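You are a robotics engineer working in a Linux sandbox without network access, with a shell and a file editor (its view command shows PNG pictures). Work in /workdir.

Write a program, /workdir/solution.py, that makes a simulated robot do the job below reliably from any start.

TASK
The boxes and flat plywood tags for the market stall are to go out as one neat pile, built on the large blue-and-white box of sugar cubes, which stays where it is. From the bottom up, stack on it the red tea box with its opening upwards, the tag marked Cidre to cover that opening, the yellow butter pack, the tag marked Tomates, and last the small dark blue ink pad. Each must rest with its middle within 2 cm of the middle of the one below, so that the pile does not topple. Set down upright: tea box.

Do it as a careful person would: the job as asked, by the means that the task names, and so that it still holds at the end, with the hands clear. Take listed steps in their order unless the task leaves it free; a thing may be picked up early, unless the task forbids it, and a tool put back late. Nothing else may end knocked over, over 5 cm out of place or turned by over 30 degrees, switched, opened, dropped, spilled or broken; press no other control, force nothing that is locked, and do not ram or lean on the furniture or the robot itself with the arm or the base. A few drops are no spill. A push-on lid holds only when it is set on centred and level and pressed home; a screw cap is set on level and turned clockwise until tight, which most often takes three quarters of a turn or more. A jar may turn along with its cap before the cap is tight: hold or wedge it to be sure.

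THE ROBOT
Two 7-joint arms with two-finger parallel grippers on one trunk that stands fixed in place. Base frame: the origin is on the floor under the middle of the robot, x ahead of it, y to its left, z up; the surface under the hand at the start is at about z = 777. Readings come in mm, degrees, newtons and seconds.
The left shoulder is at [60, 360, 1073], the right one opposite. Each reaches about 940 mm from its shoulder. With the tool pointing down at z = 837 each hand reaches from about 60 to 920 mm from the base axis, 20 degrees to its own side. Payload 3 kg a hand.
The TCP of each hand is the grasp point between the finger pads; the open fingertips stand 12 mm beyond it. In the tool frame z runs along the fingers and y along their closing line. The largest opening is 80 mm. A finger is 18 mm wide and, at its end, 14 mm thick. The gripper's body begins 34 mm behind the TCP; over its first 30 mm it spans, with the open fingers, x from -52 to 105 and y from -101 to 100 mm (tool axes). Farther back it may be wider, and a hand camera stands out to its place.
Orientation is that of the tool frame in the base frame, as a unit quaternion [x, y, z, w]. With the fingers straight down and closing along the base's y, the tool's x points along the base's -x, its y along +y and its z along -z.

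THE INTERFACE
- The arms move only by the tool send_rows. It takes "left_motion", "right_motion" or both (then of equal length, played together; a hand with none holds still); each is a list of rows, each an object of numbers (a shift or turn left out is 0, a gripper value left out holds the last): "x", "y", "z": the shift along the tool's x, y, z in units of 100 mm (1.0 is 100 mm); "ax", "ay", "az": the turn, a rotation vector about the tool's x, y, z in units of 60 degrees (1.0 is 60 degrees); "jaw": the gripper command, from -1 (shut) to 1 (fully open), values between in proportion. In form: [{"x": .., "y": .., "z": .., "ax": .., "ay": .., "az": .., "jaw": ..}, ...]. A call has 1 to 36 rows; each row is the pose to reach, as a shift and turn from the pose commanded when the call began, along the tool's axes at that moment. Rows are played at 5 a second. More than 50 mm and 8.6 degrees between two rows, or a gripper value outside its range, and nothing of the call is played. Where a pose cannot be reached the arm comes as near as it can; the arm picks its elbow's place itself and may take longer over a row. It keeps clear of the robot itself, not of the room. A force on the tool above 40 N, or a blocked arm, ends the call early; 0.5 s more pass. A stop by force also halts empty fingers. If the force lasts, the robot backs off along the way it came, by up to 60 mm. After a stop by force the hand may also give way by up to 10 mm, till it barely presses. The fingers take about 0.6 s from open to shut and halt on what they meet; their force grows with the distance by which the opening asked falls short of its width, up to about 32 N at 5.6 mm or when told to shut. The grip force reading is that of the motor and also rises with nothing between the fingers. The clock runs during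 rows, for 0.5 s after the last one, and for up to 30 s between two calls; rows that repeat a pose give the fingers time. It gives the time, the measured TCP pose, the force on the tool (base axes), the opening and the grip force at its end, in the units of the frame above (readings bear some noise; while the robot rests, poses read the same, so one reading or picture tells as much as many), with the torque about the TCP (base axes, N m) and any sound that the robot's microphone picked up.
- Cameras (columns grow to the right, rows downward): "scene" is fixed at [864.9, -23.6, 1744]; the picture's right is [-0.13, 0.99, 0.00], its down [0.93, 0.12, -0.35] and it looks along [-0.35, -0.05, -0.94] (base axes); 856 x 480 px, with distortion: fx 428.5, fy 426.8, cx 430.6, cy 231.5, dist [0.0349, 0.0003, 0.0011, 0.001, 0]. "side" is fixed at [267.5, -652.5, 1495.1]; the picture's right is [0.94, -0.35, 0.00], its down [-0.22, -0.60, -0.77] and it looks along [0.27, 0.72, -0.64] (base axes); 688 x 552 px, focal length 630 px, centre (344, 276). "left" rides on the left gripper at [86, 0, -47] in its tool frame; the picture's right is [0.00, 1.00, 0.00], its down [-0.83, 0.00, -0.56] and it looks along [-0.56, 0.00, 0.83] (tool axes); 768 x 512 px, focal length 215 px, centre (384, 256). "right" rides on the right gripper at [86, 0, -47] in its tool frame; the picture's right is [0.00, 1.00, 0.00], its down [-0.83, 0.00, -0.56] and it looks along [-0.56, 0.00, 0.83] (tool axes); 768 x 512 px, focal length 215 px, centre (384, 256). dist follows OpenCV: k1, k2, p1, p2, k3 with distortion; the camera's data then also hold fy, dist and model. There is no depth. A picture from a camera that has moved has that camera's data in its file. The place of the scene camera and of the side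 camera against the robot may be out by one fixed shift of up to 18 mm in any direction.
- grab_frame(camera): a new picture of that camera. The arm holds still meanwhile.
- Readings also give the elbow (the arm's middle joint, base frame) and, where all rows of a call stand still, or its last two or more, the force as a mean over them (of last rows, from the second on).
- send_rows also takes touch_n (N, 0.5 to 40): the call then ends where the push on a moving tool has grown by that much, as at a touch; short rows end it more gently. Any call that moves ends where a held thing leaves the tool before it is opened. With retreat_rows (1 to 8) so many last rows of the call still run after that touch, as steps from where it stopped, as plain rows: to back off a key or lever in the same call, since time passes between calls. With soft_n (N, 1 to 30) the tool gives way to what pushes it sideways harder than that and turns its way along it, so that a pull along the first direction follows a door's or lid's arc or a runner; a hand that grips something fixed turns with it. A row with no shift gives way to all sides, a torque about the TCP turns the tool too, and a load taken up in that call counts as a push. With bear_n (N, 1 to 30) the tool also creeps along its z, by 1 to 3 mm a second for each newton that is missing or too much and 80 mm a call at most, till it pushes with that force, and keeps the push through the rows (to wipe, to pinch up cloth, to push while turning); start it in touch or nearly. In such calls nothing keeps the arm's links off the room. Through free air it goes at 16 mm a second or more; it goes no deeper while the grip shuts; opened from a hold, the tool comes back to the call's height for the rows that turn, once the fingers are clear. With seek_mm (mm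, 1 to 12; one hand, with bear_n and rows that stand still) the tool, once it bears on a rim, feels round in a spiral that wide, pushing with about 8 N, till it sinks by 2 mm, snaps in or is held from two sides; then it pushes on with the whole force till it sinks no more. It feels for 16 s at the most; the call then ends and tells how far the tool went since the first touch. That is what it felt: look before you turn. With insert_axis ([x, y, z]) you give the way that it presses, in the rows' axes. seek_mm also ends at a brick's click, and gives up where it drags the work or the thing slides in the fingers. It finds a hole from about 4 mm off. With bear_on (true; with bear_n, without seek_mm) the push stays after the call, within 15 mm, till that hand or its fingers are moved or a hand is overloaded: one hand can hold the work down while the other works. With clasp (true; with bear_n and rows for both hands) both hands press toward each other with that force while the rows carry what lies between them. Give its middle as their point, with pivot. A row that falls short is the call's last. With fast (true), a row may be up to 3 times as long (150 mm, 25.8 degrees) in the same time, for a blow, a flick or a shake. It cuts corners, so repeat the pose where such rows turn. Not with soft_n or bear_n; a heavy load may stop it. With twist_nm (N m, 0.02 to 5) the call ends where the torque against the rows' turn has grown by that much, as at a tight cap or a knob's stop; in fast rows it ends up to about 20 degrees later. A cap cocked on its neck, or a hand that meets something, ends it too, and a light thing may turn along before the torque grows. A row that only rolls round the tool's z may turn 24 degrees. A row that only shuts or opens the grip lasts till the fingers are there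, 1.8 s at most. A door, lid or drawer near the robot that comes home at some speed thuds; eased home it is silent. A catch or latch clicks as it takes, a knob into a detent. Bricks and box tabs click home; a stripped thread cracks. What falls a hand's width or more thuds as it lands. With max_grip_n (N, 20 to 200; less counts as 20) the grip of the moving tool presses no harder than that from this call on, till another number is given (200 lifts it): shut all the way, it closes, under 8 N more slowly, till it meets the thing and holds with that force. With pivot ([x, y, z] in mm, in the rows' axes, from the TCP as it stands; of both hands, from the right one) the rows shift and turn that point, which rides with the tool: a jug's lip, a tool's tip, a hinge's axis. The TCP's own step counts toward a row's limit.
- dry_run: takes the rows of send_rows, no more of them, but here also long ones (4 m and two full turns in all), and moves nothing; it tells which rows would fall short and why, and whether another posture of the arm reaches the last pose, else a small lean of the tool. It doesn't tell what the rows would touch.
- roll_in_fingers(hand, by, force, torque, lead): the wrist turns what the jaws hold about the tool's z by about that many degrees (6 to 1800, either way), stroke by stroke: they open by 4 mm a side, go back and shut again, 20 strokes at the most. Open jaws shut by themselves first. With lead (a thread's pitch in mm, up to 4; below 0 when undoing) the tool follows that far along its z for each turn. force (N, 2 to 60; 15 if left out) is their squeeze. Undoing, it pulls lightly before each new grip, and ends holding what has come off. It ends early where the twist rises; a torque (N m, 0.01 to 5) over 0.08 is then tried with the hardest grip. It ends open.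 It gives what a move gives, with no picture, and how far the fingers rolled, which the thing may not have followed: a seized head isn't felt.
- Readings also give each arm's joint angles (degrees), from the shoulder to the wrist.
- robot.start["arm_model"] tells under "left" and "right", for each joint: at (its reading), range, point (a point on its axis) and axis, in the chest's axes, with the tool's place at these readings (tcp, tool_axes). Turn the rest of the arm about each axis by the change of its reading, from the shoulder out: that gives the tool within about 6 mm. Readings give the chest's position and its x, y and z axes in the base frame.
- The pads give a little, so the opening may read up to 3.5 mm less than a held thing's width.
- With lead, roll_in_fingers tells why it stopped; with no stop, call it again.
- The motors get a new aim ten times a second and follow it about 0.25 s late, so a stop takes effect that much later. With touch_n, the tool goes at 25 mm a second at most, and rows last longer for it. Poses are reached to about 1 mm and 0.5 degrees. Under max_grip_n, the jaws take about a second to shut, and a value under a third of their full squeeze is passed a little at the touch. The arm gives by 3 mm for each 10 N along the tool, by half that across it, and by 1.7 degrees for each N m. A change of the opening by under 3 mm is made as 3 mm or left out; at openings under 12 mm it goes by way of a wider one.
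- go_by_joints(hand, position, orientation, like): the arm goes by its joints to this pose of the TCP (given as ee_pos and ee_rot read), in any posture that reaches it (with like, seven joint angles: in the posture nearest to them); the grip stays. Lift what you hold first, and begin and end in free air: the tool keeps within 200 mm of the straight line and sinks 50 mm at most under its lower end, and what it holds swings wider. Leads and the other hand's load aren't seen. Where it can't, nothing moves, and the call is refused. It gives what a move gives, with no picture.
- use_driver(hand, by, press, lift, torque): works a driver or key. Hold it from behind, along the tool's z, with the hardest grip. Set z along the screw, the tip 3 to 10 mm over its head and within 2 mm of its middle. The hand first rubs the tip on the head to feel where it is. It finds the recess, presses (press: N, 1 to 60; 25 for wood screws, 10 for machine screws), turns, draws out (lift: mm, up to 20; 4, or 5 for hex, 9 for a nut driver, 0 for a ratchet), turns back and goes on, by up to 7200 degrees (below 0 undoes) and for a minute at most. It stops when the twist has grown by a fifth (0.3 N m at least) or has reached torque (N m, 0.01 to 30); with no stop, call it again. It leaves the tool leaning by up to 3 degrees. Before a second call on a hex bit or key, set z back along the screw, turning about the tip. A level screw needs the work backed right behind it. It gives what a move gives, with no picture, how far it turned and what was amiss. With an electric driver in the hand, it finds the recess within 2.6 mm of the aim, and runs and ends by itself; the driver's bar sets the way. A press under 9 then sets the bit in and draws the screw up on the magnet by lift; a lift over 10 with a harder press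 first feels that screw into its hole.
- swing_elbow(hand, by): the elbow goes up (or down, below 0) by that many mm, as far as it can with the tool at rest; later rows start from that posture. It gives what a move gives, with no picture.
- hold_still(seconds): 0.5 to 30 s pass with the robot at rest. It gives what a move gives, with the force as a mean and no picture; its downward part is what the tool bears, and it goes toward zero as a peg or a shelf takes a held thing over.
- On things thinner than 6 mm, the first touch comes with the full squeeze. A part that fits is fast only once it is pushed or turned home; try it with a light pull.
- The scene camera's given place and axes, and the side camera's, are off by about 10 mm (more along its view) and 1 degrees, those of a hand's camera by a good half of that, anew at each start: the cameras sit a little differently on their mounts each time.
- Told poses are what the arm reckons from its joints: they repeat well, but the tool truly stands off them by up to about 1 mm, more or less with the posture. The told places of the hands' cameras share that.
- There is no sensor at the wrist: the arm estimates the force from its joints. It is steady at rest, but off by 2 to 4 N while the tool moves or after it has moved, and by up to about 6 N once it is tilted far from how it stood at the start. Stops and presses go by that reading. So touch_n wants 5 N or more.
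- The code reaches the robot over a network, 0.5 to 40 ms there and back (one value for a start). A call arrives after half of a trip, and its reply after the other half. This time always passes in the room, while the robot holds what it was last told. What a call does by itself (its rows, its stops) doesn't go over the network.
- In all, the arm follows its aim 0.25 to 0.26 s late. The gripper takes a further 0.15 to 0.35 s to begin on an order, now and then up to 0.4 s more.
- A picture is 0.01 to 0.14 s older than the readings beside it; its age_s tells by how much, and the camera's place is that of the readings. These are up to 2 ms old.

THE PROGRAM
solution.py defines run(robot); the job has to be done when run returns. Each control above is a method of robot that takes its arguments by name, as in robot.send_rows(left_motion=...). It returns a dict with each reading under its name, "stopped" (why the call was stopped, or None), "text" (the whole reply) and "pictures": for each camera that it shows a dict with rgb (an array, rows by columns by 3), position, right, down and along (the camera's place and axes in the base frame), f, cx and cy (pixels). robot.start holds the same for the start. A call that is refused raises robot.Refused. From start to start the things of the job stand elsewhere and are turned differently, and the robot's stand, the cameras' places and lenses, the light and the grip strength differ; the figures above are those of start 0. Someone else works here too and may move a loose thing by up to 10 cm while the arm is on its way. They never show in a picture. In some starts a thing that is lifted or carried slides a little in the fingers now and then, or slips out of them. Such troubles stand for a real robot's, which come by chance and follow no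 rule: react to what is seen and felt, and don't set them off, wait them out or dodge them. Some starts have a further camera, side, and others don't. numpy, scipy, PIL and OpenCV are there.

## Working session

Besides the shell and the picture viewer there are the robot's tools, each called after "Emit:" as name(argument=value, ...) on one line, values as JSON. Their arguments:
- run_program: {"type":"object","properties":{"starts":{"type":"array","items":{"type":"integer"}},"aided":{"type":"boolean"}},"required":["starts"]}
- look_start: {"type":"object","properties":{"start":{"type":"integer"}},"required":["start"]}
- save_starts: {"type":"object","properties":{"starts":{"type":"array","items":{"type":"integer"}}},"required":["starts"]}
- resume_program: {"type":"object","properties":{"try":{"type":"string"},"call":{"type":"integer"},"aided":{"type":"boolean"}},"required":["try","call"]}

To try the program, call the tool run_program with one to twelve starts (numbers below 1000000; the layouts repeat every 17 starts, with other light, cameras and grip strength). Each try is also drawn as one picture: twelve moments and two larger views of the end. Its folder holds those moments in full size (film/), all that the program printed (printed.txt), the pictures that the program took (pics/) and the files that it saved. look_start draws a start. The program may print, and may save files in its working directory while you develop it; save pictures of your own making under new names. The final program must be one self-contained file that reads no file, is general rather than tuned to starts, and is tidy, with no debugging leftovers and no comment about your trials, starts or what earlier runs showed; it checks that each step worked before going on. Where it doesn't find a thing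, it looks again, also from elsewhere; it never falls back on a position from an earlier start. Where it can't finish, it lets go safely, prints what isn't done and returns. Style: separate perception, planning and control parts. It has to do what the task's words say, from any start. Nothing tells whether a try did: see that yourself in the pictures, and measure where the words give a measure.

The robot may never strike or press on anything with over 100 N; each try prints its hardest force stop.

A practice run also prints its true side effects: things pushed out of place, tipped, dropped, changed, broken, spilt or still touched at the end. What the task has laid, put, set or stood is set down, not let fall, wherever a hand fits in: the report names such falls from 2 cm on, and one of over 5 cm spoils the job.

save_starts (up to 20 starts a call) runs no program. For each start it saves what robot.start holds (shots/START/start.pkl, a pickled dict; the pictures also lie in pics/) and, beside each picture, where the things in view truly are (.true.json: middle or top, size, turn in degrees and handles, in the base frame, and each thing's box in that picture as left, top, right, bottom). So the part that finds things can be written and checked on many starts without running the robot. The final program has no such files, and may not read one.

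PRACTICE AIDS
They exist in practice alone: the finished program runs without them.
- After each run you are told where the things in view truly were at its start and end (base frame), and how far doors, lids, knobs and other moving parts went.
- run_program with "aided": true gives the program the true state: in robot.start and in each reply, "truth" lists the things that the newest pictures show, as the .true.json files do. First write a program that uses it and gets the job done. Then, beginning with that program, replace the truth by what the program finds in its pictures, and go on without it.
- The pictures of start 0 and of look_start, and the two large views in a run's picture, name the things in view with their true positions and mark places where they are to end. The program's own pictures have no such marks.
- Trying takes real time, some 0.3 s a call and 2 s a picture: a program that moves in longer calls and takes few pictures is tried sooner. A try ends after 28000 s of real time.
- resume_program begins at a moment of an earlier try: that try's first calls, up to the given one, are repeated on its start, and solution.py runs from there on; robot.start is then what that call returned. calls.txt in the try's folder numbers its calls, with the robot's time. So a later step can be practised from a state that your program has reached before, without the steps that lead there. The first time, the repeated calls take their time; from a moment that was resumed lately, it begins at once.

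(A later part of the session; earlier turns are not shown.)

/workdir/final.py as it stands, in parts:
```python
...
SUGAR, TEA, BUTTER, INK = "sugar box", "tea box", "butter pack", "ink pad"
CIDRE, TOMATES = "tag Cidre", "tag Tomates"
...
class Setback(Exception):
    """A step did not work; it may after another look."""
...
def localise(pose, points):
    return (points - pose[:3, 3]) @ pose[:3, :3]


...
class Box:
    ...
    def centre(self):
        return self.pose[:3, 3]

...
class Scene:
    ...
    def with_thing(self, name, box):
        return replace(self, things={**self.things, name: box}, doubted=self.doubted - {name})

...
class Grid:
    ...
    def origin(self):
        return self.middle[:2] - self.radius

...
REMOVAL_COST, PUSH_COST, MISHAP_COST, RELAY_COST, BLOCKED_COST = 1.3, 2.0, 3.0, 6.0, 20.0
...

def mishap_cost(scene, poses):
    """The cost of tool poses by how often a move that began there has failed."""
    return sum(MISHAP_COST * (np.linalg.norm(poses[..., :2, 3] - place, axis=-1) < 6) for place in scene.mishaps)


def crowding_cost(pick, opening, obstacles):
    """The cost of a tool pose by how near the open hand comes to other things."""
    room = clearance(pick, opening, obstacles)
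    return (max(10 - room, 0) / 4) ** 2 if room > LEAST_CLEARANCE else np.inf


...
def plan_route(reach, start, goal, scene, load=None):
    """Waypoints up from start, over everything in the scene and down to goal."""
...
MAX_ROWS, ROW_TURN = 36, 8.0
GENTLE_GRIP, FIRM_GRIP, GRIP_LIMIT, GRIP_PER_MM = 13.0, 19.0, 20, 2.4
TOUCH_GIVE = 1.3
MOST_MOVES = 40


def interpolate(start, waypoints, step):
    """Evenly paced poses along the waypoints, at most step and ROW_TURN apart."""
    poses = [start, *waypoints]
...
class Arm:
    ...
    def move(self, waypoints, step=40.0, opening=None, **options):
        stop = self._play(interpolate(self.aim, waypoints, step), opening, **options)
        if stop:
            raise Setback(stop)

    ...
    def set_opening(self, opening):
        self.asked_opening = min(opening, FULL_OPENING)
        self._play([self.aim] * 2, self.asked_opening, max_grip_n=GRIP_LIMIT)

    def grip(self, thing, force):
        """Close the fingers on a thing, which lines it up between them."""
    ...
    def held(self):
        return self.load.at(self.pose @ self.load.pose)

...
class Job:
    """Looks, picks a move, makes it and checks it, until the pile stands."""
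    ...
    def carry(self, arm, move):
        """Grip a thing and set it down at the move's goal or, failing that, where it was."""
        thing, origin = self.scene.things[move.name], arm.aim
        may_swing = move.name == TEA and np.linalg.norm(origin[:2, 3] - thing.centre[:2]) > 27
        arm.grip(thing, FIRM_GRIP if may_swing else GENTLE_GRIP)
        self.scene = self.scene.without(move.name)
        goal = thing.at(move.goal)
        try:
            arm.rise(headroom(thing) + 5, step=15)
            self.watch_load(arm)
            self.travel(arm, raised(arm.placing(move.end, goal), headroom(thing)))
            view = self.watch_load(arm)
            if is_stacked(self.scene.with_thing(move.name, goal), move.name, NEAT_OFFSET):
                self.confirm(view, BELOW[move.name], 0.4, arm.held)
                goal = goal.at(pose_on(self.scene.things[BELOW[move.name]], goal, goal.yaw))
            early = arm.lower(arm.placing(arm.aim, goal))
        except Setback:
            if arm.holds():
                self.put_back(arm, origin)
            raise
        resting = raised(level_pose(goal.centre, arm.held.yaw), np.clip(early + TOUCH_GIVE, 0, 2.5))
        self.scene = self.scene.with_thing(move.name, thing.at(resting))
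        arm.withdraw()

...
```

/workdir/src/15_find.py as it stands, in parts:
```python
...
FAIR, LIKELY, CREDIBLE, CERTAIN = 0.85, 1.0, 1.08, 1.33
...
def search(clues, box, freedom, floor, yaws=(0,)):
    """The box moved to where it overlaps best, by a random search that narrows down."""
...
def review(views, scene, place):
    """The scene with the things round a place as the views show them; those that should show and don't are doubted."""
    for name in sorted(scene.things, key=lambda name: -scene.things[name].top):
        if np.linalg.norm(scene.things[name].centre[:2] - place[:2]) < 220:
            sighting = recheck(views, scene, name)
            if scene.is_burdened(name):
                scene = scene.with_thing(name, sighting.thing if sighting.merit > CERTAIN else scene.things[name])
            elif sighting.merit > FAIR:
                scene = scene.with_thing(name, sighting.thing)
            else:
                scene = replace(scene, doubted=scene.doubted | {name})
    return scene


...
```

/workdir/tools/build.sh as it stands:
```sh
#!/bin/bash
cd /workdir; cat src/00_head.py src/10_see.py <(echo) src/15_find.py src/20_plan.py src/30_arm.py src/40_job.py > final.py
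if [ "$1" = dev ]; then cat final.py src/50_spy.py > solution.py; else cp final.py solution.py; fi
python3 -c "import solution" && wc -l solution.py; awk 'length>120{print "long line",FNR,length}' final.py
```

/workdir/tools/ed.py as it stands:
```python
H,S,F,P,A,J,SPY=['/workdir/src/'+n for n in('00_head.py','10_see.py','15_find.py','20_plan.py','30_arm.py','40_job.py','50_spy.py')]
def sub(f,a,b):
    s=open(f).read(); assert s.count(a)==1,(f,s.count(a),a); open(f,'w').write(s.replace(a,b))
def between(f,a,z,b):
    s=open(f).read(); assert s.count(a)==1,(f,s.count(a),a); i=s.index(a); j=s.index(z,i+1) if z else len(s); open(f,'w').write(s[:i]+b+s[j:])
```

```bash
cd /workdir && python3 - <<'E'
import glob,re
for f in sorted(glob.glob('runs/01[2345]_start*/printed.txt')):
    for blk in open(f).read().split('PLAN #')[1:]:
        h=blk.split('\n')[0]
        m=re.search(r'grip \[\s*(\S+)\s+(\S+)\s+(\S+?)\]',h)
        if 'PUSH' in h: continue
        tt=[int(x) for x in re.findall(r'held .*ttilt (\d+)',blk)]
        if ('tea' in h and abs(float(m[1]))>15) or (tt and max(tt)>6):
            g=re.findall(r'g=(\S+).*\n  TRACK #\d+ [^\n]*held',blk)
            print(f[5:16],h[:75],'tilts',tt,'g',g,re.findall(r'early (\S+)',blk),'SB' if 'Setback' in blk else '')
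E
sed -n '/#100[0-9] /,$p' runs/015_start97/printed.txt | grep -v '^   #' | cut -c1-190 | head -30
```

```text
012_start24 76 tea box STACK left cost 4.0 grip [22.  0. 17.] [-40.  16.] [-34.  16.] b tilts [0, 0] g ['12.2', '11.8'] ['0.3'] 
012_start51 34 tea box STACK left cost 4.1 grip [33.  0. 17.] [-48.  16.] [-50.  16.] b tilts [] g [] [] SB
012_start51 61 tea box STACK left cost 3.8 grip [22. -0. 17.] [-49.  16.] [-50.  16.] b tilts [0, 0] g ['12.1', '12.0'] ['-0.7'] 
012_start51 977 tag Tomates REMOVE left cost 1.5 grip [ 4. -2.  8.] [-75.   8.] [-75.   tilts [29, 29] g ['17.8', '17.9'] [] SB
012_start52 107 tea box STACK left cost 7.7 grip [22.  0. 17.] [-5. 16.] [-98.  16.] by tilts [0, 1] g ['14.7', '14.3'] ['0.8'] 
012_start55 66 tea box REMOVE left cost 4.6 grip [-33.  -0.  26.] [ 5. 32.] [ 5. 32.] b tilts [27, 24] g ['14.1', '14.3'] ['-0.9'] 
012_start56 47 tea box REMOVE left cost 4.4 grip [33.  0. 26.] [-47.  32.] [-47.  32.]  tilts [27, 24] g ['14.8', '14.9'] ['-1.7'] 
012_start57 45 butter pack REMOVE right cost 2.9 grip [24.  0.  5.] [-42.   8.] [-42.   tilts [11, 11] g ['13.5', '14.2'] ['-0.2'] 
012_start57 64 tea box STACK left cost 13.1 grip [22.  0. 17.] [-42.  16.] [-10.  16.]  tilts [0, 0] g ['15.5', '14.8'] ['-0.7'] 
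013_start58 88 tea box STACK left cost 4.5 grip [22.  0. 17.] [-39.  16.] [-34.  16.] b tilts [0, 0] g ['16.3', '16.3'] ['-0.0'] 
013_start60 551 tag Cidre STACK left cost 1.4 grip [23. -0. 12.] [-14.   0.] [44.  0.]  tilts [180, 180] g ['19.2', '19.2'] ['-4.2'] 
013_start65 79 tea box STACK left cost 2.3 grip [22.  0. 17.] [-37.  16.] [-30.  16.] b tilts [0] g ['15.4'] [] SB
013_start67 34 tea box REMOVE left cost 13.6 grip [33. -0. 26.] [-38.  32.] [-38.  32.] tilts [] g [] [] SB
013_start67 74 tea box REMOVE left cost 7.0 grip [22. -0. 34.] [-37.  40.] [-37.  40.]  tilts [0, 0] g ['18.9', '18.3'] ['-0.6'] 
013_start69 124 tea box STACK left cost 8.2 grip [22. -0. 15.] [-4.  8.] [-98.   8.] by tilts [0, 0] g ['11.9', '12.0'] ['0.3'] 
013_start72 66 tea box REMOVE left cost 5.3 grip [-33.  -0.  26.] [ 5. 32.] [ 5. 32.] b tilts [5, 6] g ['20.2', '19.4'] ['-0.0'] 
013_start74 70 tea box STACK left cost 13.8 grip [22. -0. 17.] [-40.  16.] [-9. 16.] by tilts [0, 0] g ['15.9', '16.3'] ['-0.7'] 
014_start67 79 tea box REMOVE left cost 7.1 grip [33. -0. 27.] [-38.  32.] [-38.  32.]  tilts [26, 19] g ['17.0', '18.0'] ['3.0'] 
014_start69 217 tea box STACK left cost 8.4 grip [-22.  -0.  17.] [-4. 16.] [-96.  16.] tilts [0, 0] g ['14.0', '13.2'] [] SB
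014_start69 249 tea box STACK left cost 9.6 grip [34. -0. 16.] [-5.  8.] [-96.   8.] by tilts [0, 0] g ['17.6', '17.7'] ['0.6'] 
014_start79 174 tag Cidre REMOVE right cost 1.6 grip [4. 0. 6.] [3. 8.] [3. 8.] by [-10 tilts [34, 30] g ['17.7', '18.5'] ['-27.9'] SB
014_start81 94 tea box REMOVE left cost 4.3 grip [33. -0. 33.] [-1. 16.] [-1. 16.] by [ tilts [] g [] [] SB
014_start81 116 tea box REMOVE left cost 5.5 grip [44. -0. 31.] [-1.  0.] [-1.  0.] by  tilts [0, 0] g ['19.2', '19.6'] ['-0.6'] 
014_start85 138 tea box STACK left cost 4.3 grip [22.  0. 17.] [-47.  16.] [-50.  16.]  tilts [0, 0] g ['17.2', '17.5'] ['-3.2'] 
015_start86 121 tea box STACK left cost 9.7 grip [33. -0. 17.] [-4. 16.] [-97.  16.] by tilts [0, 1] g ['14.2', '14.4'] ['1.4'] 
015_start89 126 tea box REMOVE left cost 4.6 grip [-22.  -0.  26.] [ 5. 32.] [ 5. 32.]  tilts [] g [] [] SB
015_start89 154 tea box REMOVE left cost 5.1 grip [-33.  -0.  26.] [ 6. 32.] [ 6. 32.]  tilts [27, 44] g ['17.8', '17.6'] ['25.0'] SB
015_start90 91 tea box STACK left cost 6.3 grip [22. -0. 26.] [-46.  32.] [-14.  32.] b tilts [0, 0] g ['28.8', '29.1'] ['0.9'] 
015_start92 129 tea box STACK left cost 4.6 grip [22. -0. 17.] [-39.  16.] [-34.  16.]  tilts [0, 0] g ['14.1', '14.6'] ['0.7'] 
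015_start92 255 tag Tomates STACK right cost 0.3 grip [ 0.  0. 12.] [82.  0.] [-33.   0 tilts [180, 180] g ['18.3', '17.5'] [] SB
  TRACK #1006 butter pack 5 sup 0.91 ov 0.74 merit 1.43 gap 2.0 0.3 at [474. 207. 809.] yaw -174 tilt 0 err [-0.5 -1.   1. ] 0.2 ttilt 0
  TRACK #1006 ink pad 5 sup 0.97 ov 0.89 merit 1.60 gap 1.3 0.1 at [372. 322. 796.] yaw 5 tilt 0 err [ 0.1 -1.4  0.9] 0.3 ttilt 0
  TRACK #1006 tag Cidre 5 sup 0.48 ov 0.48 merit 0.81 gap 1.6 0.1 at [349. 212. 789.] yaw 96 tilt 0 err [-15.4 -17.7  -0.1] 89.5 ttilt 0 BIGERR
  FIND #1006 tag Cidre 5 views sup 0.87 ov 0.61 merit 1.30 at [363. 229. 789.] yaw 7 tilt 0 err [ 0.5 -1.6 -0.1] -0.5 ttilt 0 [102.  70.   3.] 1.6s
  TRACK #1006 butter pack 5 sup 0.91 ov 0.74 merit 1.43 gap 0.0 0.0 at [474. 207. 809.] yaw -174 tilt 0 err [-0.5 -1.   1. ] 0.2 ttilt 0
  TRACK #1006 ink pad 5 sup 0.97 ov 0.89 merit 1.59 gap 0.0 0.0 at [372. 322. 796.] yaw 5 tilt 0 err [ 0.1 -1.4  0.9] 0.3 ttilt 0
  TRACK #1006 tag Cidre 5 sup 0.91 ov 0.63 merit 1.35 gap 0.1 0.0 at [363. 229. 789.] yaw 7 tilt 0 err [ 0.4 -1.6 -0.1] -0.5 ttilt 0
  CLUTTER #1006 4105 0.3s
PLAN #1007 tag Cidre STACK left cost 1.7 grip [ 8.  0. 12.] [7. 0.] [-7.  0.] by [174. 140. 130.] 80 0.1s
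  TRACK #1009 tag Cidre 1 sup 0.99 ov 0.62 merit 1.42 gap 1.0 0.1 at [363. 230. 789.] yaw 7 tilt 0 err [ 1.3 -1.2 -0.1] -0.3 ttilt 0
  CONFIRM tag Cidre sup 0.82 ov 0.59 merit 1.23 gap 1.0 0.1 at [364. 230. 789.] yaw 7 tilt 0 err [ 2.2 -0.9 -0.1] -0.5 ttilt 0
  TRACK #1017 tag Cidre held sup 0.99 ov 0.51 merit 1.34 gap 0.2 0.6 at [364. 230. 818.] yaw 7 tilt 1 err [ 1.5 -0.8 -0.2] -0.3 ttilt 0
  TRACK #1019 tag Cidre held sup 0.98 ov 0.51 merit 1.33 gap 1.9 3.2 at [537. 369. 940.] yaw -7 tilt 3 err [ 1.7 -0.4  0.1] -0.2 ttilt 4
  CONFIRM tea box sup 0.99 ov 0.65 merit 1.45 gap 0.6 0.0 at [537. 369. 880.] yaw -7 tilt 0 err [-0.4 -0.8 -1.3] 0.8 ttilt 0
Setback with the tag Cidre: stopped in row 3 (left hand): the held thing left the tool; the commanded pose is now the measured one
  FIND #1040 tag Cidre 5 views sup 0.84 ov 0.63 merit 1.28 at [537. 368. 922.] yaw -7 tilt 1 err [ 1.7 -1.2  0. ] -0.5 ttilt 0 [102.  70.   3.] 1.7s
  TRACK #1040 tag Cidre 5 sup 0.94 ov 0.63 merit 1.38 gap 0.0 0.0 at [537. 368. 922.] yaw -7 tilt 1 err [ 1.7 -1.2  0. ] -0.5 ttilt 0
  TRACK #1040 tea box 5 sup 0.86 ov 0.68 merit 1.34 gap 0.8 0.5 at [538. 369. 880.] yaw -7 tilt 0 err [-0.1 -1.1 -1.3] 1.2 ttilt 0
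  TRACK #1040 sugar box 5 sup 0.87 ov 0.72 merit 1.38 gap 0.7 0.0 at [537. 369. 814.] yaw 173 tilt 0 err [ 0.3 -0.8 -0.5] -0.3 ttilt 0
  TRACK #1040 butter pack 5 sup 0.87 ov 0.77 merit 1.41 gap 1.7 0.4 at [475. 208. 809.] yaw -174 tilt 0 err [0.8 0.1 1. ] -0.1 ttilt 0
  TRACK #1040 ink pad 5 sup 0.96 ov 0.94 merit 1.62 gap 1.8 0.0 at [373. 323. 796.] yaw 5 tilt 0 err [ 1.5 -0.2  0.9] 0.3 ttilt 0
  CLUTTER #1040 4103 0.3s
PLAN #1041 butter pack STACK left cost 0.1 grip [ 0.  0. -2.] [6. 0.] [-7.  0.] by [ 62. 159. 135.] 73 0.1s
  !! MOVED butter pack [474.0, 208.0, 808.0] -> [542.0, 225.0, 808.0] reach_for/attempt/run/run
  TRACK #1043 butter pack 1 sup 0.86 ov 0.80 merit 1.42 gap 69.1 1.1 at [542. 224. 809.] yaw -173 tilt 0 err [-0.1 -0.7  1. ] -0.0 ttilt 0
Setback with the butter pack: the butter pack does not show where it should be
  TRACK #1059 tag Cidre 5 sup 0.95 ov 0.67 merit 1.42 gap 0.7 0.9 at [536. 368. 921.] yaw -7 tilt 1 err [ 1.1 -0.9 -0. ] 0.4 ttilt 0
  TRACK #1059 tea box 5 sup 0.73 ov 0.74 merit 1.25 gap 0.6 1.5 at [538. 369. 880.] yaw -8 tilt 0 err [ 0.5 -1.1 -1.3] -0.3 ttilt 0
  TRACK #1059 sugar box 5 sup 0.90 ov 0.78 merit 1.45 gap 1.0 0.9 at [537. 370. 814.] yaw 172 tilt 0 err [ 0.   0.1 -0.5] -1.2 ttilt 0
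  TRACK #1059 butter pack 5 sup 0.91 ov 0.75 merit 1.43 gap 69.1 0.8 at [542. 224. 809.] yaw -173 tilt 0 err [-0.1 -0.7  1. ] -0.3 ttilt 0
```

```bash
cd /workdir && python3 - <<'E'
import glob,re
for f in sorted(glob.glob('runs/01[345]_start*/printed.txt')):
    out=[]
    for blk in open(f).read().split('PLAN #')[1:]:
        h=blk.split('\n')[0]
        if 'PUSH' in h or 'tag' in h: continue
        g=[float(x) for x in re.findall(r' g=(\S+)',blk)]
        if g: out.append('%s %.0f'%(h.split()[1][:3],max(g)))
    print(f[5:16],', '.join(out))
E
grep -A14 'PLAN #91 ' runs/015_start90/printed.txt | cut -c1-150; grep 'FIND #32 tea' runs/015_start90/printed.txt
```

```text
013_start58 ink 0, tea 16, tea 16, ink 18, but 15, ink 18, ink 18, ink 19
013_start60 but 13, tea 16, but 12, but 13, tea 14, tea 16
013_start61 tea 18, but 15, ink 19, ink 19
013_start62 tea 18, but 15, ink 20
013_start63 but 18, tea 14, ink 19, ink 19, but 19, ink 19
013_start64 tea 15, but 16, ink 18
013_start65 but 15, tea 19, tea 15, tea 13, but 17, ink 18, ink 18
013_start66 tea 14, but 16, ink 19
013_start67 tea 17, tea 19, tea 12, but 14, ink 0, ink 21
013_start69 tea 0, tea 0, tea 0, tea 12, but 14, ink 19
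013_start72 tea 20, tea 18, but 16, ink 21
013_start74 tea 16, tea 16, but 14, but 16, ink 0, ink 20
014_start67 tea 18, tea 12, but 12, ink 0, ink 21
014_start69 tea 14, tea 18, but 14, ink 20
014_start75 ink 0, tea 18, but 15, ink 17
014_start76 tea 19, but 14, ink 17, ink 18
014_start77 but 16, tea 14, but 17, but 17, but 14, ink 21
014_start78 tea 16, tea 13, but 20, ink 21, ink 21, ink 21, ink 21
014_start79 tea 15, but 15, ink 20
014_start80 but 13, ink 0, tea 14, but 13, ink 22
014_start81 tea 0, tea 20, tea 12, tea 20, but 14, ink 20
014_start82 tea 17, but 15, ink 20
014_start83 tea 13, but 14, ink 19, ink 0, ink 18
014_start85 tea 13, tea 18, but 17, ink 18
015_start86 tea 15, but 0, but 13, ink 19
015_start87 tea 16, but 17, ink 18
015_start88 tea 19, but 12, ink 20
015_start89 tea 16, tea 18, tea 15, but 13, ink 21
015_start90 tea 29, but 16, ink 20
015_start91 tea 19, but 20, but 19, ink 21
015_start92 ink 18, tea 12, tea 15, but 14, ink 18
015_start93 tea 12, tea 16, but 13, ink 21
015_start94 but 13, tea 16, but 13, ink 18
015_start95 tea 18, but 0, but 13, ink 20
015_start96 tea 13, but 13, ink 17
015_start97 but 17, ink 18, tea 14, but 0, but 18, ink 18
PLAN #91 tea box STACK left cost 6.3 grip [22. -0. 26.] [-46.  32.] [-14.  32.] by [-177.  -31.   53.] 80 1.1s
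   #92 t=112.2 l n=11 [865.1, 7.0, 914.0] F=[0.1, 0.2, -0.8] w=79.8 g=0.1  
  TRACK #93 tea box 1 sup 0.90 ov 0.81 merit 1.46 gap 2.1 0.7 at [880.  -8. 823.] yaw 135 tilt 0 err [-2.6  2.  -0.2] 0.9 ttilt 0
   #94 t=113.1 l n=1 [864.7, 7.9, 898.9] F=[-1.6, 0.0, -2.0] w=79.8 g=0.0  
   #95 t=115.8 l n=11 [864.2, 8.3, 848.4] F=[-0.4, 0.6, -1.3] w=79.8 g=0.1  
  CONFIRM tea box sup 0.81 ov 0.79 merit 1.37 gap 1.7 1.1 at [880. -10. 823.] yaw 134 tilt 0 err [-1.2  0.7 -0.2] -0.2 ttilt 0
   #97 t=117.8 l n=2 [864.1, 8.3, 848.4] F=[-0.1, 0.5, -1.1] w=62.3 g=29.0 stopped in row 2 (left hand): the held thing left the tool; the comman 
   #98 t=118.9 l n=3 [864.5, 8.1, 891.0] F=[0.1, 0.9, -3.8] w=62.3 g=28.8  
  TRACK #99 tea box held sup 0.84 ov 0.64 merit 1.29 gap 4.6 2.3 at [883. -10. 862.] yaw 135 tilt 2 err [ 0.5  1.7 -3.9] 1.0 ttilt 0
   #100 t=121.1 l n=8 [682.5, -33.8, 939.8] F=[0.6, 2.5, -3.3] w=62.3 g=29.1  
  TRACK #101 tea box held sup 0.90 ov 0.67 merit 1.37 gap 5.2 2.9 at [708. -40. 911.] yaw 167 tilt 3 err [ 1.8  1.6 -3.7] 2.0 ttilt 0
  CONFIRM sugar box sup 0.56 ov 0.86 merit 1.15 gap 2.5 0.5 at [701. -40. 810.] yaw -15 tilt 0 err [-2.4  2.9 -0.5] 0.4 ttilt 0
   #102 t=122.0 l n=1 [680.4, -36.8, 938.8] F=[-0.1, 2.0, -3.1] w=62.3 g=28.5  
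   #103 t=124.2 l n=8 [680.8, -35.0, 910.1] F=[-0.7, 0.7, -2.6] w=62.3 g=28.8  
   #104 t=126.5 l n=19 [680.4, -35.3, 902.4] F=[-0.1, 2.3, -1.2] w=62.3 g=29.3 stopped in row 9 (left hand): the force on the tool changed by as much 
  FIND #32 tea box 10 views sup 0.83 ov 0.72 merit 1.34 at [882.  -9. 823.] yaw 134 tilt 0 err [-0.1  2.4 -0.2] 0.4 ttilt 0 [139.  66.  78.] 0.4s
```

```bash
cd /workdir && ls runs | tr '\n' ' '; echo; ls runs/008_start24; grep -n -i -A14 'PLAN.*butter' runs/008_start24/printed.txt | cut -c1-150 | head -40; for s in 014_start78 015_start91; do grep -A14 'PLAN.*butter' runs/$s/printed.txt | grep '   #' | cut -c1-110 | head -12; done
```

```text
002_start0 003_start2 004_start0 004_start1 004_start16 004_start6 005_start14 005_start31 006_start16 007_start20 007_start22 007_start23 007_start29 008_start21 008_start24 008_start25 008_start26 008_start27 008_start28 008_start30 008_start37 008_start39 008_start46 009_start0 009_start21 009_start24 009_start46 010_start24 011_start24 012_start24 012_start51 012_start52 012_start53 012_start54 012_start55 012_start56 012_start57 012_start59 013_start58 013_start60 013_start61 013_start62 013_start63 013_start64 013_start65 013_start66 013_start67 013_start69 013_start72 013_start74 014_start67 014_start69 014_start75 014_start76 014_start77 014_start78 014_start79 014_start80 014_start81 014_start82 014_start83 014_start85 015_start86 015_start87 015_start88 015_start89 015_start90 015_start91 015_start92 015_start93 015_start94 015_start95 015_start96 015_start97 
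calls.txt
film
film.png
pics
printed.txt
solution.py
106:PLAN butter pack  right cost 0.6 grip [0. 0. 8.] [-40.  -8.] [-34.  -8.] by [ 14. 174. 135.] 76.0
107-  #104 t=163.7 right n=7 [699.8, -253.3, 862.5] F=[-1.2, 1.6, 1.1] w=76.0 g=0.1 q=[2, 35, 8, 100, 2, 51, 47]  
108-   true butter pack:hover [700.0, -253.0, 789.0] -40.0 tilt 0 in tool [-9.9  0.4 72.8]
109-  #106 t=167.1 right n=14 [700.1, -252.5, 797.4] F=[-0.9, 0.7, 1.8] w=76.0 g=0.0 q=[2, 42, 7, 99, 2, 45, 46]  
110-   true butter pack:down [700.0, -253.0, 789.0] -40.0 tilt 0 in tool [-1.4 -0.4  8.3]
111-  #108 t=169.0 right n=2 [700.3, -252.6, 797.7] F=[-2.5, 0.0, 5.5] w=56.3 g=19.8 q=[2, 42, 7, 99, 2, 45, 46]  
112-  #109 t=170.4 right n=4 [699.6, -253.1, 827.0] F=[-1.3, 3.0, -4.1] w=56.2 g=19.5 q=[2, 38, 7, 100, 2, 47, 46]  
113-   true butter pack:lifted [700.0, -253.0, 818.0] -40.0 tilt 0 in tool [-1.5  0.3  8.9]
114-  #111 t=173.5 right n=12 [714.1, -79.4, 963.1] F=[-0.7, 2.1, -1.2] w=56.2 g=19.2 q=[14, 38, 10, 79, 0, 68, 56]  
115-   true butter pack:above [714.0, -80.0, 955.0] -34.0 tilt 0 in tool [-1.4 -0.6  8.5]
116-  #113 t=174.3 right n=1 [713.3, -78.3, 963.0] F=[-0.3, 0.9, -0.7] w=56.2 g=18.7 q=[14, 38, 10, 79, 0, 68, 57]  
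117-  #114 t=176.3 right n=7 [713.6, -78.2, 938.5] F=[-0.5, 2.4, -0.4] w=56.2 g=19.0 q=[14, 40, 10, 80, 0, 65, 56]  
118-  #115 t=178.9 right n=10 [714.0, -78.0, 932.2] F=[0.4, 1.7, -0.1] w=56.2 g=18.7 q=[14, 40, 10, 80, 0, 64, 56] stopped in row 10 (right hand): the
119-   place touch -0.2999999999999545
120-   true butter pack:set [715.0, -78.0, 924.0] -34.0 tilt 0 in tool [-1.9  0.6  8. ]
   #257 t=285.6 l n=9 [689.4, 283.4, 869.3] F=[-0.8, 0.1, 0.5] w=74.9 g=0.1  
   #259 t=286.4 l n=1 [691.2, 285.4, 855.2] F=[-2.4, 0.2, 1.1] w=74.9 g=0.1  
   #260 t=289.1 l n=11 [691.2, 285.8, 804.4] F=[-1.5, -0.6, 1.1] w=74.9 g=0.0  
   #262 t=290.5 l n=2 [691.2, 285.7, 804.4] F=[-1.1, -1.2, 0.9] w=61.2 g=4.2  
   #263 t=291.6 l n=2 [691.2, 285.7, 804.4] F=[-1.6, -1.3, 1.1] w=60.5 g=11.3  
   #264 t=292.5 l n=2 [691.2, 285.7, 804.4] F=[-0.5, -0.9, 0.7] w=60.5 g=10.5  
   #265 t=293.9 l n=2 [691.2, 285.7, 804.4] F=[-2.4, 0.0, 1.4] w=60.1 g=12.9  
   #266 t=295.0 l n=3 [690.4, 286.0, 846.0] F=[-0.9, -0.5, -2.4] w=60.1 g=12.8  
   #268 t=297.9 l n=11 [485.5, 440.7, 976.2] F=[0.5, -1.2, -2.4] w=60.1 g=13.2  
   #94 t=148.3 r n=19 [639.5, -132.7, 858.1] F=[0.4, 0.2, 0.4] w=75.0 g=0.0  
   #96 t=149.1 r n=1 [639.4, -134.0, 841.7] F=[-0.5, -0.3, -0.2] w=75.0 g=0.0  
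   #97 t=151.8 r n=11 [640.1, -134.5, 792.5] F=[0.1, -1.6, 0.9] w=75.0 g=0.0  
   #99 t=153.6 r n=2 [640.1, -134.4, 792.4] F=[0.6, -1.2, 0.9] w=60.9 g=8.2  
   #100 t=154.7 r n=2 [640.0, -134.5, 792.4] F=[0.0, -1.5, 1.0] w=60.0 g=19.2  
   #101 t=155.8 r n=3 [639.6, -135.4, 833.5] F=[-0.1, -2.0, -3.4] w=60.0 g=19.7  
   #103 t=158.4 r n=10 [615.5, -209.7, 829.1] F=[0.6, -1.7, -1.3] w=60.0 g=19.4  
   #105 t=159.2 r n=1 [615.3, -210.0, 828.8] F=[0.8, -1.7, -1.8] w=60.0 g=19.1  
   #106 t=161.3 r n=8 [615.9, -210.3, 799.8] F=[-1.0, -1.6, -1.8] w=60.0 g=19.7  
   #107 t=163.6 r n=19 [615.9, -210.2, 792.3] F=[-0.1, -1.5, -1.8] w=60.0 g=19.3 stopped in row 9 (right hand)
   #138 t=192.7 r n=8 [639.9, -232.1, 856.6] F=[-1.0, -1.4, 1.2] w=75.0 g=0.0  
   #140 t=193.5 r n=1 [640.4, -231.4, 841.0] F=[-0.2, -0.9, 0.5] w=75.0 g=0.0  
```

```bash
cd /workdir && python3 - <<'E'
import glob,re
for key in('butter','tea'):
  rows=[]
  for f in sorted(glob.glob('runs/01[2345]_start*/printed.txt')):
    for blk in open(f).read().split('PLAN #')[1:]:
        h=blk.split('\n')[0]
        if 'PUSH' in h or key not in h: continue
        g=re.findall(r'w=(\S+) g=(\S+).*\n  TRACK #\d+ [^\n]*held',blk)
        if g: rows.append((float(g[0][0]),float(g[0][1]),f[5:16]))
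  rows.sort(); print(key,rows[:14])
E
grep -h -A14 'PLAN.*butter' runs/009_start24/printed.txt runs/01[01]_start24/printed.txt | grep 'w=5\|w=6' | cut -c1-110; tail -30 runs/010_start24/printed.txt | cut -c1-150 | grep -v '^ *$'; tail -30 runs/011_start24/printed.txt | cut -c1-150 | grep -v '^ *$'
```

```text
butter [(59.6, 15.6, '013_start74'), (59.8, 14.4, '014_start82'), (59.8, 15.3, '013_start64'), (59.8, 19.0, '015_start91'), (60.0, 12.5, '013_start60'), (60.0, 12.6, '013_start60'), (60.0, 13.2, '013_start74'), (60.0, 13.5, '013_start69'), (60.0, 15.0, '015_start90'), (60.0, 16.7, '015_start97'), (60.0, 17.3, '015_start97'), (60.0, 19.7, '015_start91'), (60.1, 11.7, '012_start59'), (60.1, 11.8, '012_start24')]
tea [(56.9, 18.9, '013_start67'), (57.3, 12.2, '013_start65'), (59.1, 18.8, '014_start76'), (59.6, 19.2, '014_start81'), (61.7, 11.9, '013_start67'), (61.9, 12.3, '014_start67'), (62.3, 28.8, '015_start90'), (63.8, 20.2, '013_start72'), (64.0, 16.6, '012_start59'), (64.0, 17.3, '014_start75'), (64.0, 18.6, '015_start91'), (64.2, 14.6, '015_start93'), (64.2, 17.5, '013_start62'), (64.2, 17.6, '014_start69')]
   #247 t=289.2 r n=2 [700.9, -253.5, 801.1] F=[-0.9, 2.4, 3.6] w=56.0  crack
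   #248 t=290.4 r n=3 [701.4, -253.7, 843.2] F=[-0.8, 2.4, -2.3] w=55.9  
   #250 t=293.2 r n=10 [711.8, -75.8, 979.1] F=[-0.2, 2.6, -1.8] w=55.9  
   #252 t=294.1 r n=1 [710.9, -76.4, 979.6] F=[0.3, 2.6, -2.3] w=55.9  
   #253 t=296.3 r n=8 [710.8, -76.8, 949.6] F=[-0.7, 1.7, -0.9] w=55.9  
   #254 t=299.7 r n=19 [710.8, -77.0, 935.7] F=[0.7, 3.6, -0.3] w=55.9 stopped in row 15 (right hand): the for
66 66 2 t 291.0 w 65.9 g 0.1 [0.9, 1.8, 2.6]  
65 65 2 t 291.9 w 65.9 g 0.0 [0.8, 1.8, 2.5]  
64.5 64.5 2 t 292.9 w 65.9 g 0.1 [0.9, 1.8, 2.6]  
69.5 65 4 t 294.6 w 64.9 g 0.1 [0.8, 1.8, 2.6]  
65 65 2 t 295.6 w 64.9 g 0.0 [0.9, 1.8, 2.6]  
68.5 64 4 t 297.1 w 64.0 g 0.0 [0.8, 1.7, 2.5]  
64 64 2 t 298.1 w 64.0 g 0.1 [0.8, 1.8, 2.6]  
67.5 63 4 t 299.8 w 62.9 g 0.1 [0.8, 1.7, 2.5]  
63 63 2 t 300.8 w 62.9 g 0.1 [0.7, 1.7, 2.5]  
67.0 62.5 4 t 302.7 w 62.9 g 0.1 [0.7, 1.9, 2.6]  
62.5 62.5 2 t 303.7 w 62.9 g 0.0 [0.8, 1.8, 2.5]  
66.5 62 4 t 305.4 w 62.1 g 0.3 [0.3, 1.6, 2.6]  
62 62 2 t 306.4 w 62.1 g 0.2 [0.3, 1.4, 2.6]  
66.0 61.5 4 t 308.1 w 61.8 g 1.2 [0.8, 1.9, 2.6]  
61.5 61.5 2 t 309.1 w 61.8 g 1.2 [0.9, 1.9, 2.6]  
65.5 61 4 t 310.8 w 61.6 g 1.9 [0.8, 1.8, 2.7]  
61 61 2 t 311.8 w 61.6 g 2.0 [0.8, 1.8, 2.7]  
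65.0 60.5 4 t 313.5 w 61.6 g 1.7 [0.6, 1.7, 2.6]  
60.5 60.5 2 t 314.4 w 61.6 g 2.1 [0.4, 1.7, 2.7]  
64.5 60 4 t 316.0 w 61.4 g 4.0 [0.9, 1.8, 2.8]  
60 60 2 t 316.9 w 61.4 g 3.8 [0.8, 1.5, 2.9]  
64.0 59.5 4 t 319.0 w 61.2 g 4.1 [0.9, 1.9, 2.7]  
59.5 59.5 2 t 319.9 w 61.2 g 3.4 [1.0, 2.0, 2.7]  
63.5 59 4 t 321.7 w 61.1 g 4.1 [0.2, 1.5, 2.8]  
59 59 2 t 322.6 w 61.1 g 4.5 [0.7, 1.9, 2.8]  
66.5 62 4 t 324.6 w 62.1 g 0.0 [0.6, 1.9, 2.7]  
65.5 61 4 t 326.3 w 61.8 g 1.3 [0.7, 1.9, 2.8]  
65.0 60.5 4 t 327.9 w 61.6 g 1.5 [0.7, 1.9, 2.8]  
60.5 60.5 3 t 329.0 w 62.0 g 2.7 [-0.3, 1.0, -3.7]  
60.5 60.5 5 t 330.6 w 62.0 g 3.0 [-1.1, 1.4, -3.1]  
72 2 {'max_grip_n': 20} t 288.7 w 71.9 g 0.0  
60 2  t 290.1 w 61.4 g 3.0  
57 2  t 291.4 w 60.5 g 8.9  
54 2  t 293.3 w 59.9 g 13.4  
54 5  t 294.8 w 59.9 g 13.0  
72 2 {'max_grip_n': 200} t 296.0 w 71.9 g 0.1  
60 2  t 297.1 w 61.4 g 2.8  
57 2  t 298.2 w 60.5 g 8.8  
54 2  t 299.9 w 59.8 g 13.3  
54 5  t 301.5 w 59.9 g 13.7  
72 2 {'max_grip_n': 20} t 302.6 w 71.9 g 0.1  
60 2  t 303.9 w 61.2 g 3.1  
58.5 2  t 305.3 w 60.8 g 5.3  
57.0 2  t 306.6 w 60.5 g 7.9  
55.5 2  t 307.6 w 60.1 g 11.8  
55.5 5  t 309.1 w 60.1 g 12.2  
74 2 {'max_grip_n': 20} t 310.5 w 74.0 g 0.1  
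57 2  t 312.0 w 60.5 g 8.3  
57 2  t 313.0 w 60.5 g 8.8  
74 2 {'max_grip_n': 20} t 314.3 w 74.4 g 0.0  
55 2  t 315.7 w 59.9 g 12.9  
55 2  t 316.6 w 59.9 g 12.7  
74 2 {'max_grip_n': 20} t 318.0 w 73.8 g 0.1  
53 2  t 319.1 w 59.1 g 16.4  
53 2  t 320.1 w 59.1 g 16.5  
53 3  t 321.2 w 59.1 g 16.2  
53 5  t 322.8 w 59.1 g 15.8  
53 3  t 323.9 w 59.1 g 16.1  
74 2  t 325.2 w 74.1 g 0.0  
74 2  t 326.2 w 74.1 g 0.1  
```

```bash
cd /workdir && python3 - <<'E'
exec(open('/workdir/tools/ed.py').read())
sub(F,'''            elif sighting.merit > FAIR:
                scene = scene.with_thing(name, sighting.thing)
''','''            elif sighting.merit > LIKELY:
                scene = scene.with_thing(name, sighting.thing)
''')
between(P,'def mishap_cost','def crowding_cost','''def mishap_cost(scene, poses):
    """The cost of tool poses by how often moves that began there, or nearby, have failed; once may be chance."""
    distances = np.linalg.norm(poses[..., None, :2, 3] - np.reshape(scene.mishaps, (-1, 2)), axis=-1)
    there, nearby = (distances < 6).sum(axis=-1), (distances < 50).sum(axis=-1)
    return MISHAP_COST * (np.maximum(there - 0.8, 0) + np.maximum(nearby - 3, 0) / 3)


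''')
sub(A,'''GENTLE_GRIP, FIRM_GRIP, GRIP_LIMIT, GRIP_PER_MM = 13.0, 19.0, 20, 2.4
''','''GRIP_LIMIT, GRIP_PER_MM = 20, 2.4
''')
sub(A,'''MOST_MOVES = 40
''','''MOST_MOVES = 40

# The force (N) with which a thing is held at its middle, and 30 mm off it, where it tends to swing.
GRIP_FORCES = {TEA: (12, 19), CIDRE: (13, 13), BUTTER: (9, 14), TOMATES: (13, 13), INK: (13, 13)}
''')
sub(J,'''        may_swing = move.name == TEA and np.linalg.norm(origin[:2, 3] - thing.centre[:2]) > 27
        arm.grip(thing, FIRM_GRIP if may_swing else GENTLE_GRIP)
''','''        off_centre = np.linalg.norm(origin[:2, 3] - thing.centre[:2])
        arm.grip(thing, np.interp(off_centre, (12, 30), GRIP_FORCES[move.name]))
''')
E
grep -n 'mishap' src/*.py tools/*.py | grep -v aided
```

```text
src/00_head.py:197:    mishaps are the places where moves failed; doubted things did not show where they are noted.
src/00_head.py:204:    mishaps: tuple = ()
src/20_plan.py:195:def mishap_cost(scene, poses):
src/20_plan.py:197:    distances = np.linalg.norm(poses[..., None, :2, 3] - np.reshape(scene.mishaps, (-1, 2)), axis=-1)
src/20_plan.py:228:    costs += grip_costs + mishap_cost(scene, picks) + np.array([[cost] for _, cost in goals])
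src/20_plan.py:335:                cost = PUSH_COST + hand_cost + length / 80 + mishap_cost(scene, start)
src/40_job.py:154:            self.scene = replace(self.scene, mishaps=(*self.scene.mishaps, move.start[:2, 3]))
```

```bash
cd /workdir && cat > src/55_drop.py <<'E'
# ---- development only: let go near the pile, to exercise the recovery ----
_travel=Job.travel; DROPPED={}
def _drop_travel(job,arm,goal,opening=None):
    name=G.get('cur')
    if 'rng' not in G: G['rng']=np.random.default_rng(int(abs(sum(G['spy'].start['left_ee_pos']))*10))
    if arm.load is not None and name not in DROPPED and np.linalg.norm(goal[:2,3]-job.scene.things[SUGAR].centre[:2])<50:
        DROPPED[name]=1
        if G['rng'].random()<0.6:
            d=G['rng'].uniform(25,130)
            poses=interpolate(arm.aim,plan_route(arm.reach,arm.aim,goal,job.scene,arm.load),8)
            poses=list(itertools.takewhile(lambda p:np.linalg.norm(p[:2,3]-goal[:2,3])>d,poses))
            if poses:
                arm.move(poses,30); arm.set_opening(80); arm.robot.hold_still(seconds=1)
                raise Setback('INJECTED drop at %s'%localise(job.scene.things[SUGAR].pose,arm.held.centre).round())
    _travel(job,arm,goal,opening)
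Job.travel=_drop_travel
E
sed -i 's|if \[ "$1" = dev \]; then|if [ "$1" = drop ]; then cat final.py src/50_spy.py src/55_drop.py > solution.py; elif [ "$1" = dev ]; then|' tools/build.sh && tools/build.sh drop
```

```text
1933 solution.py
```

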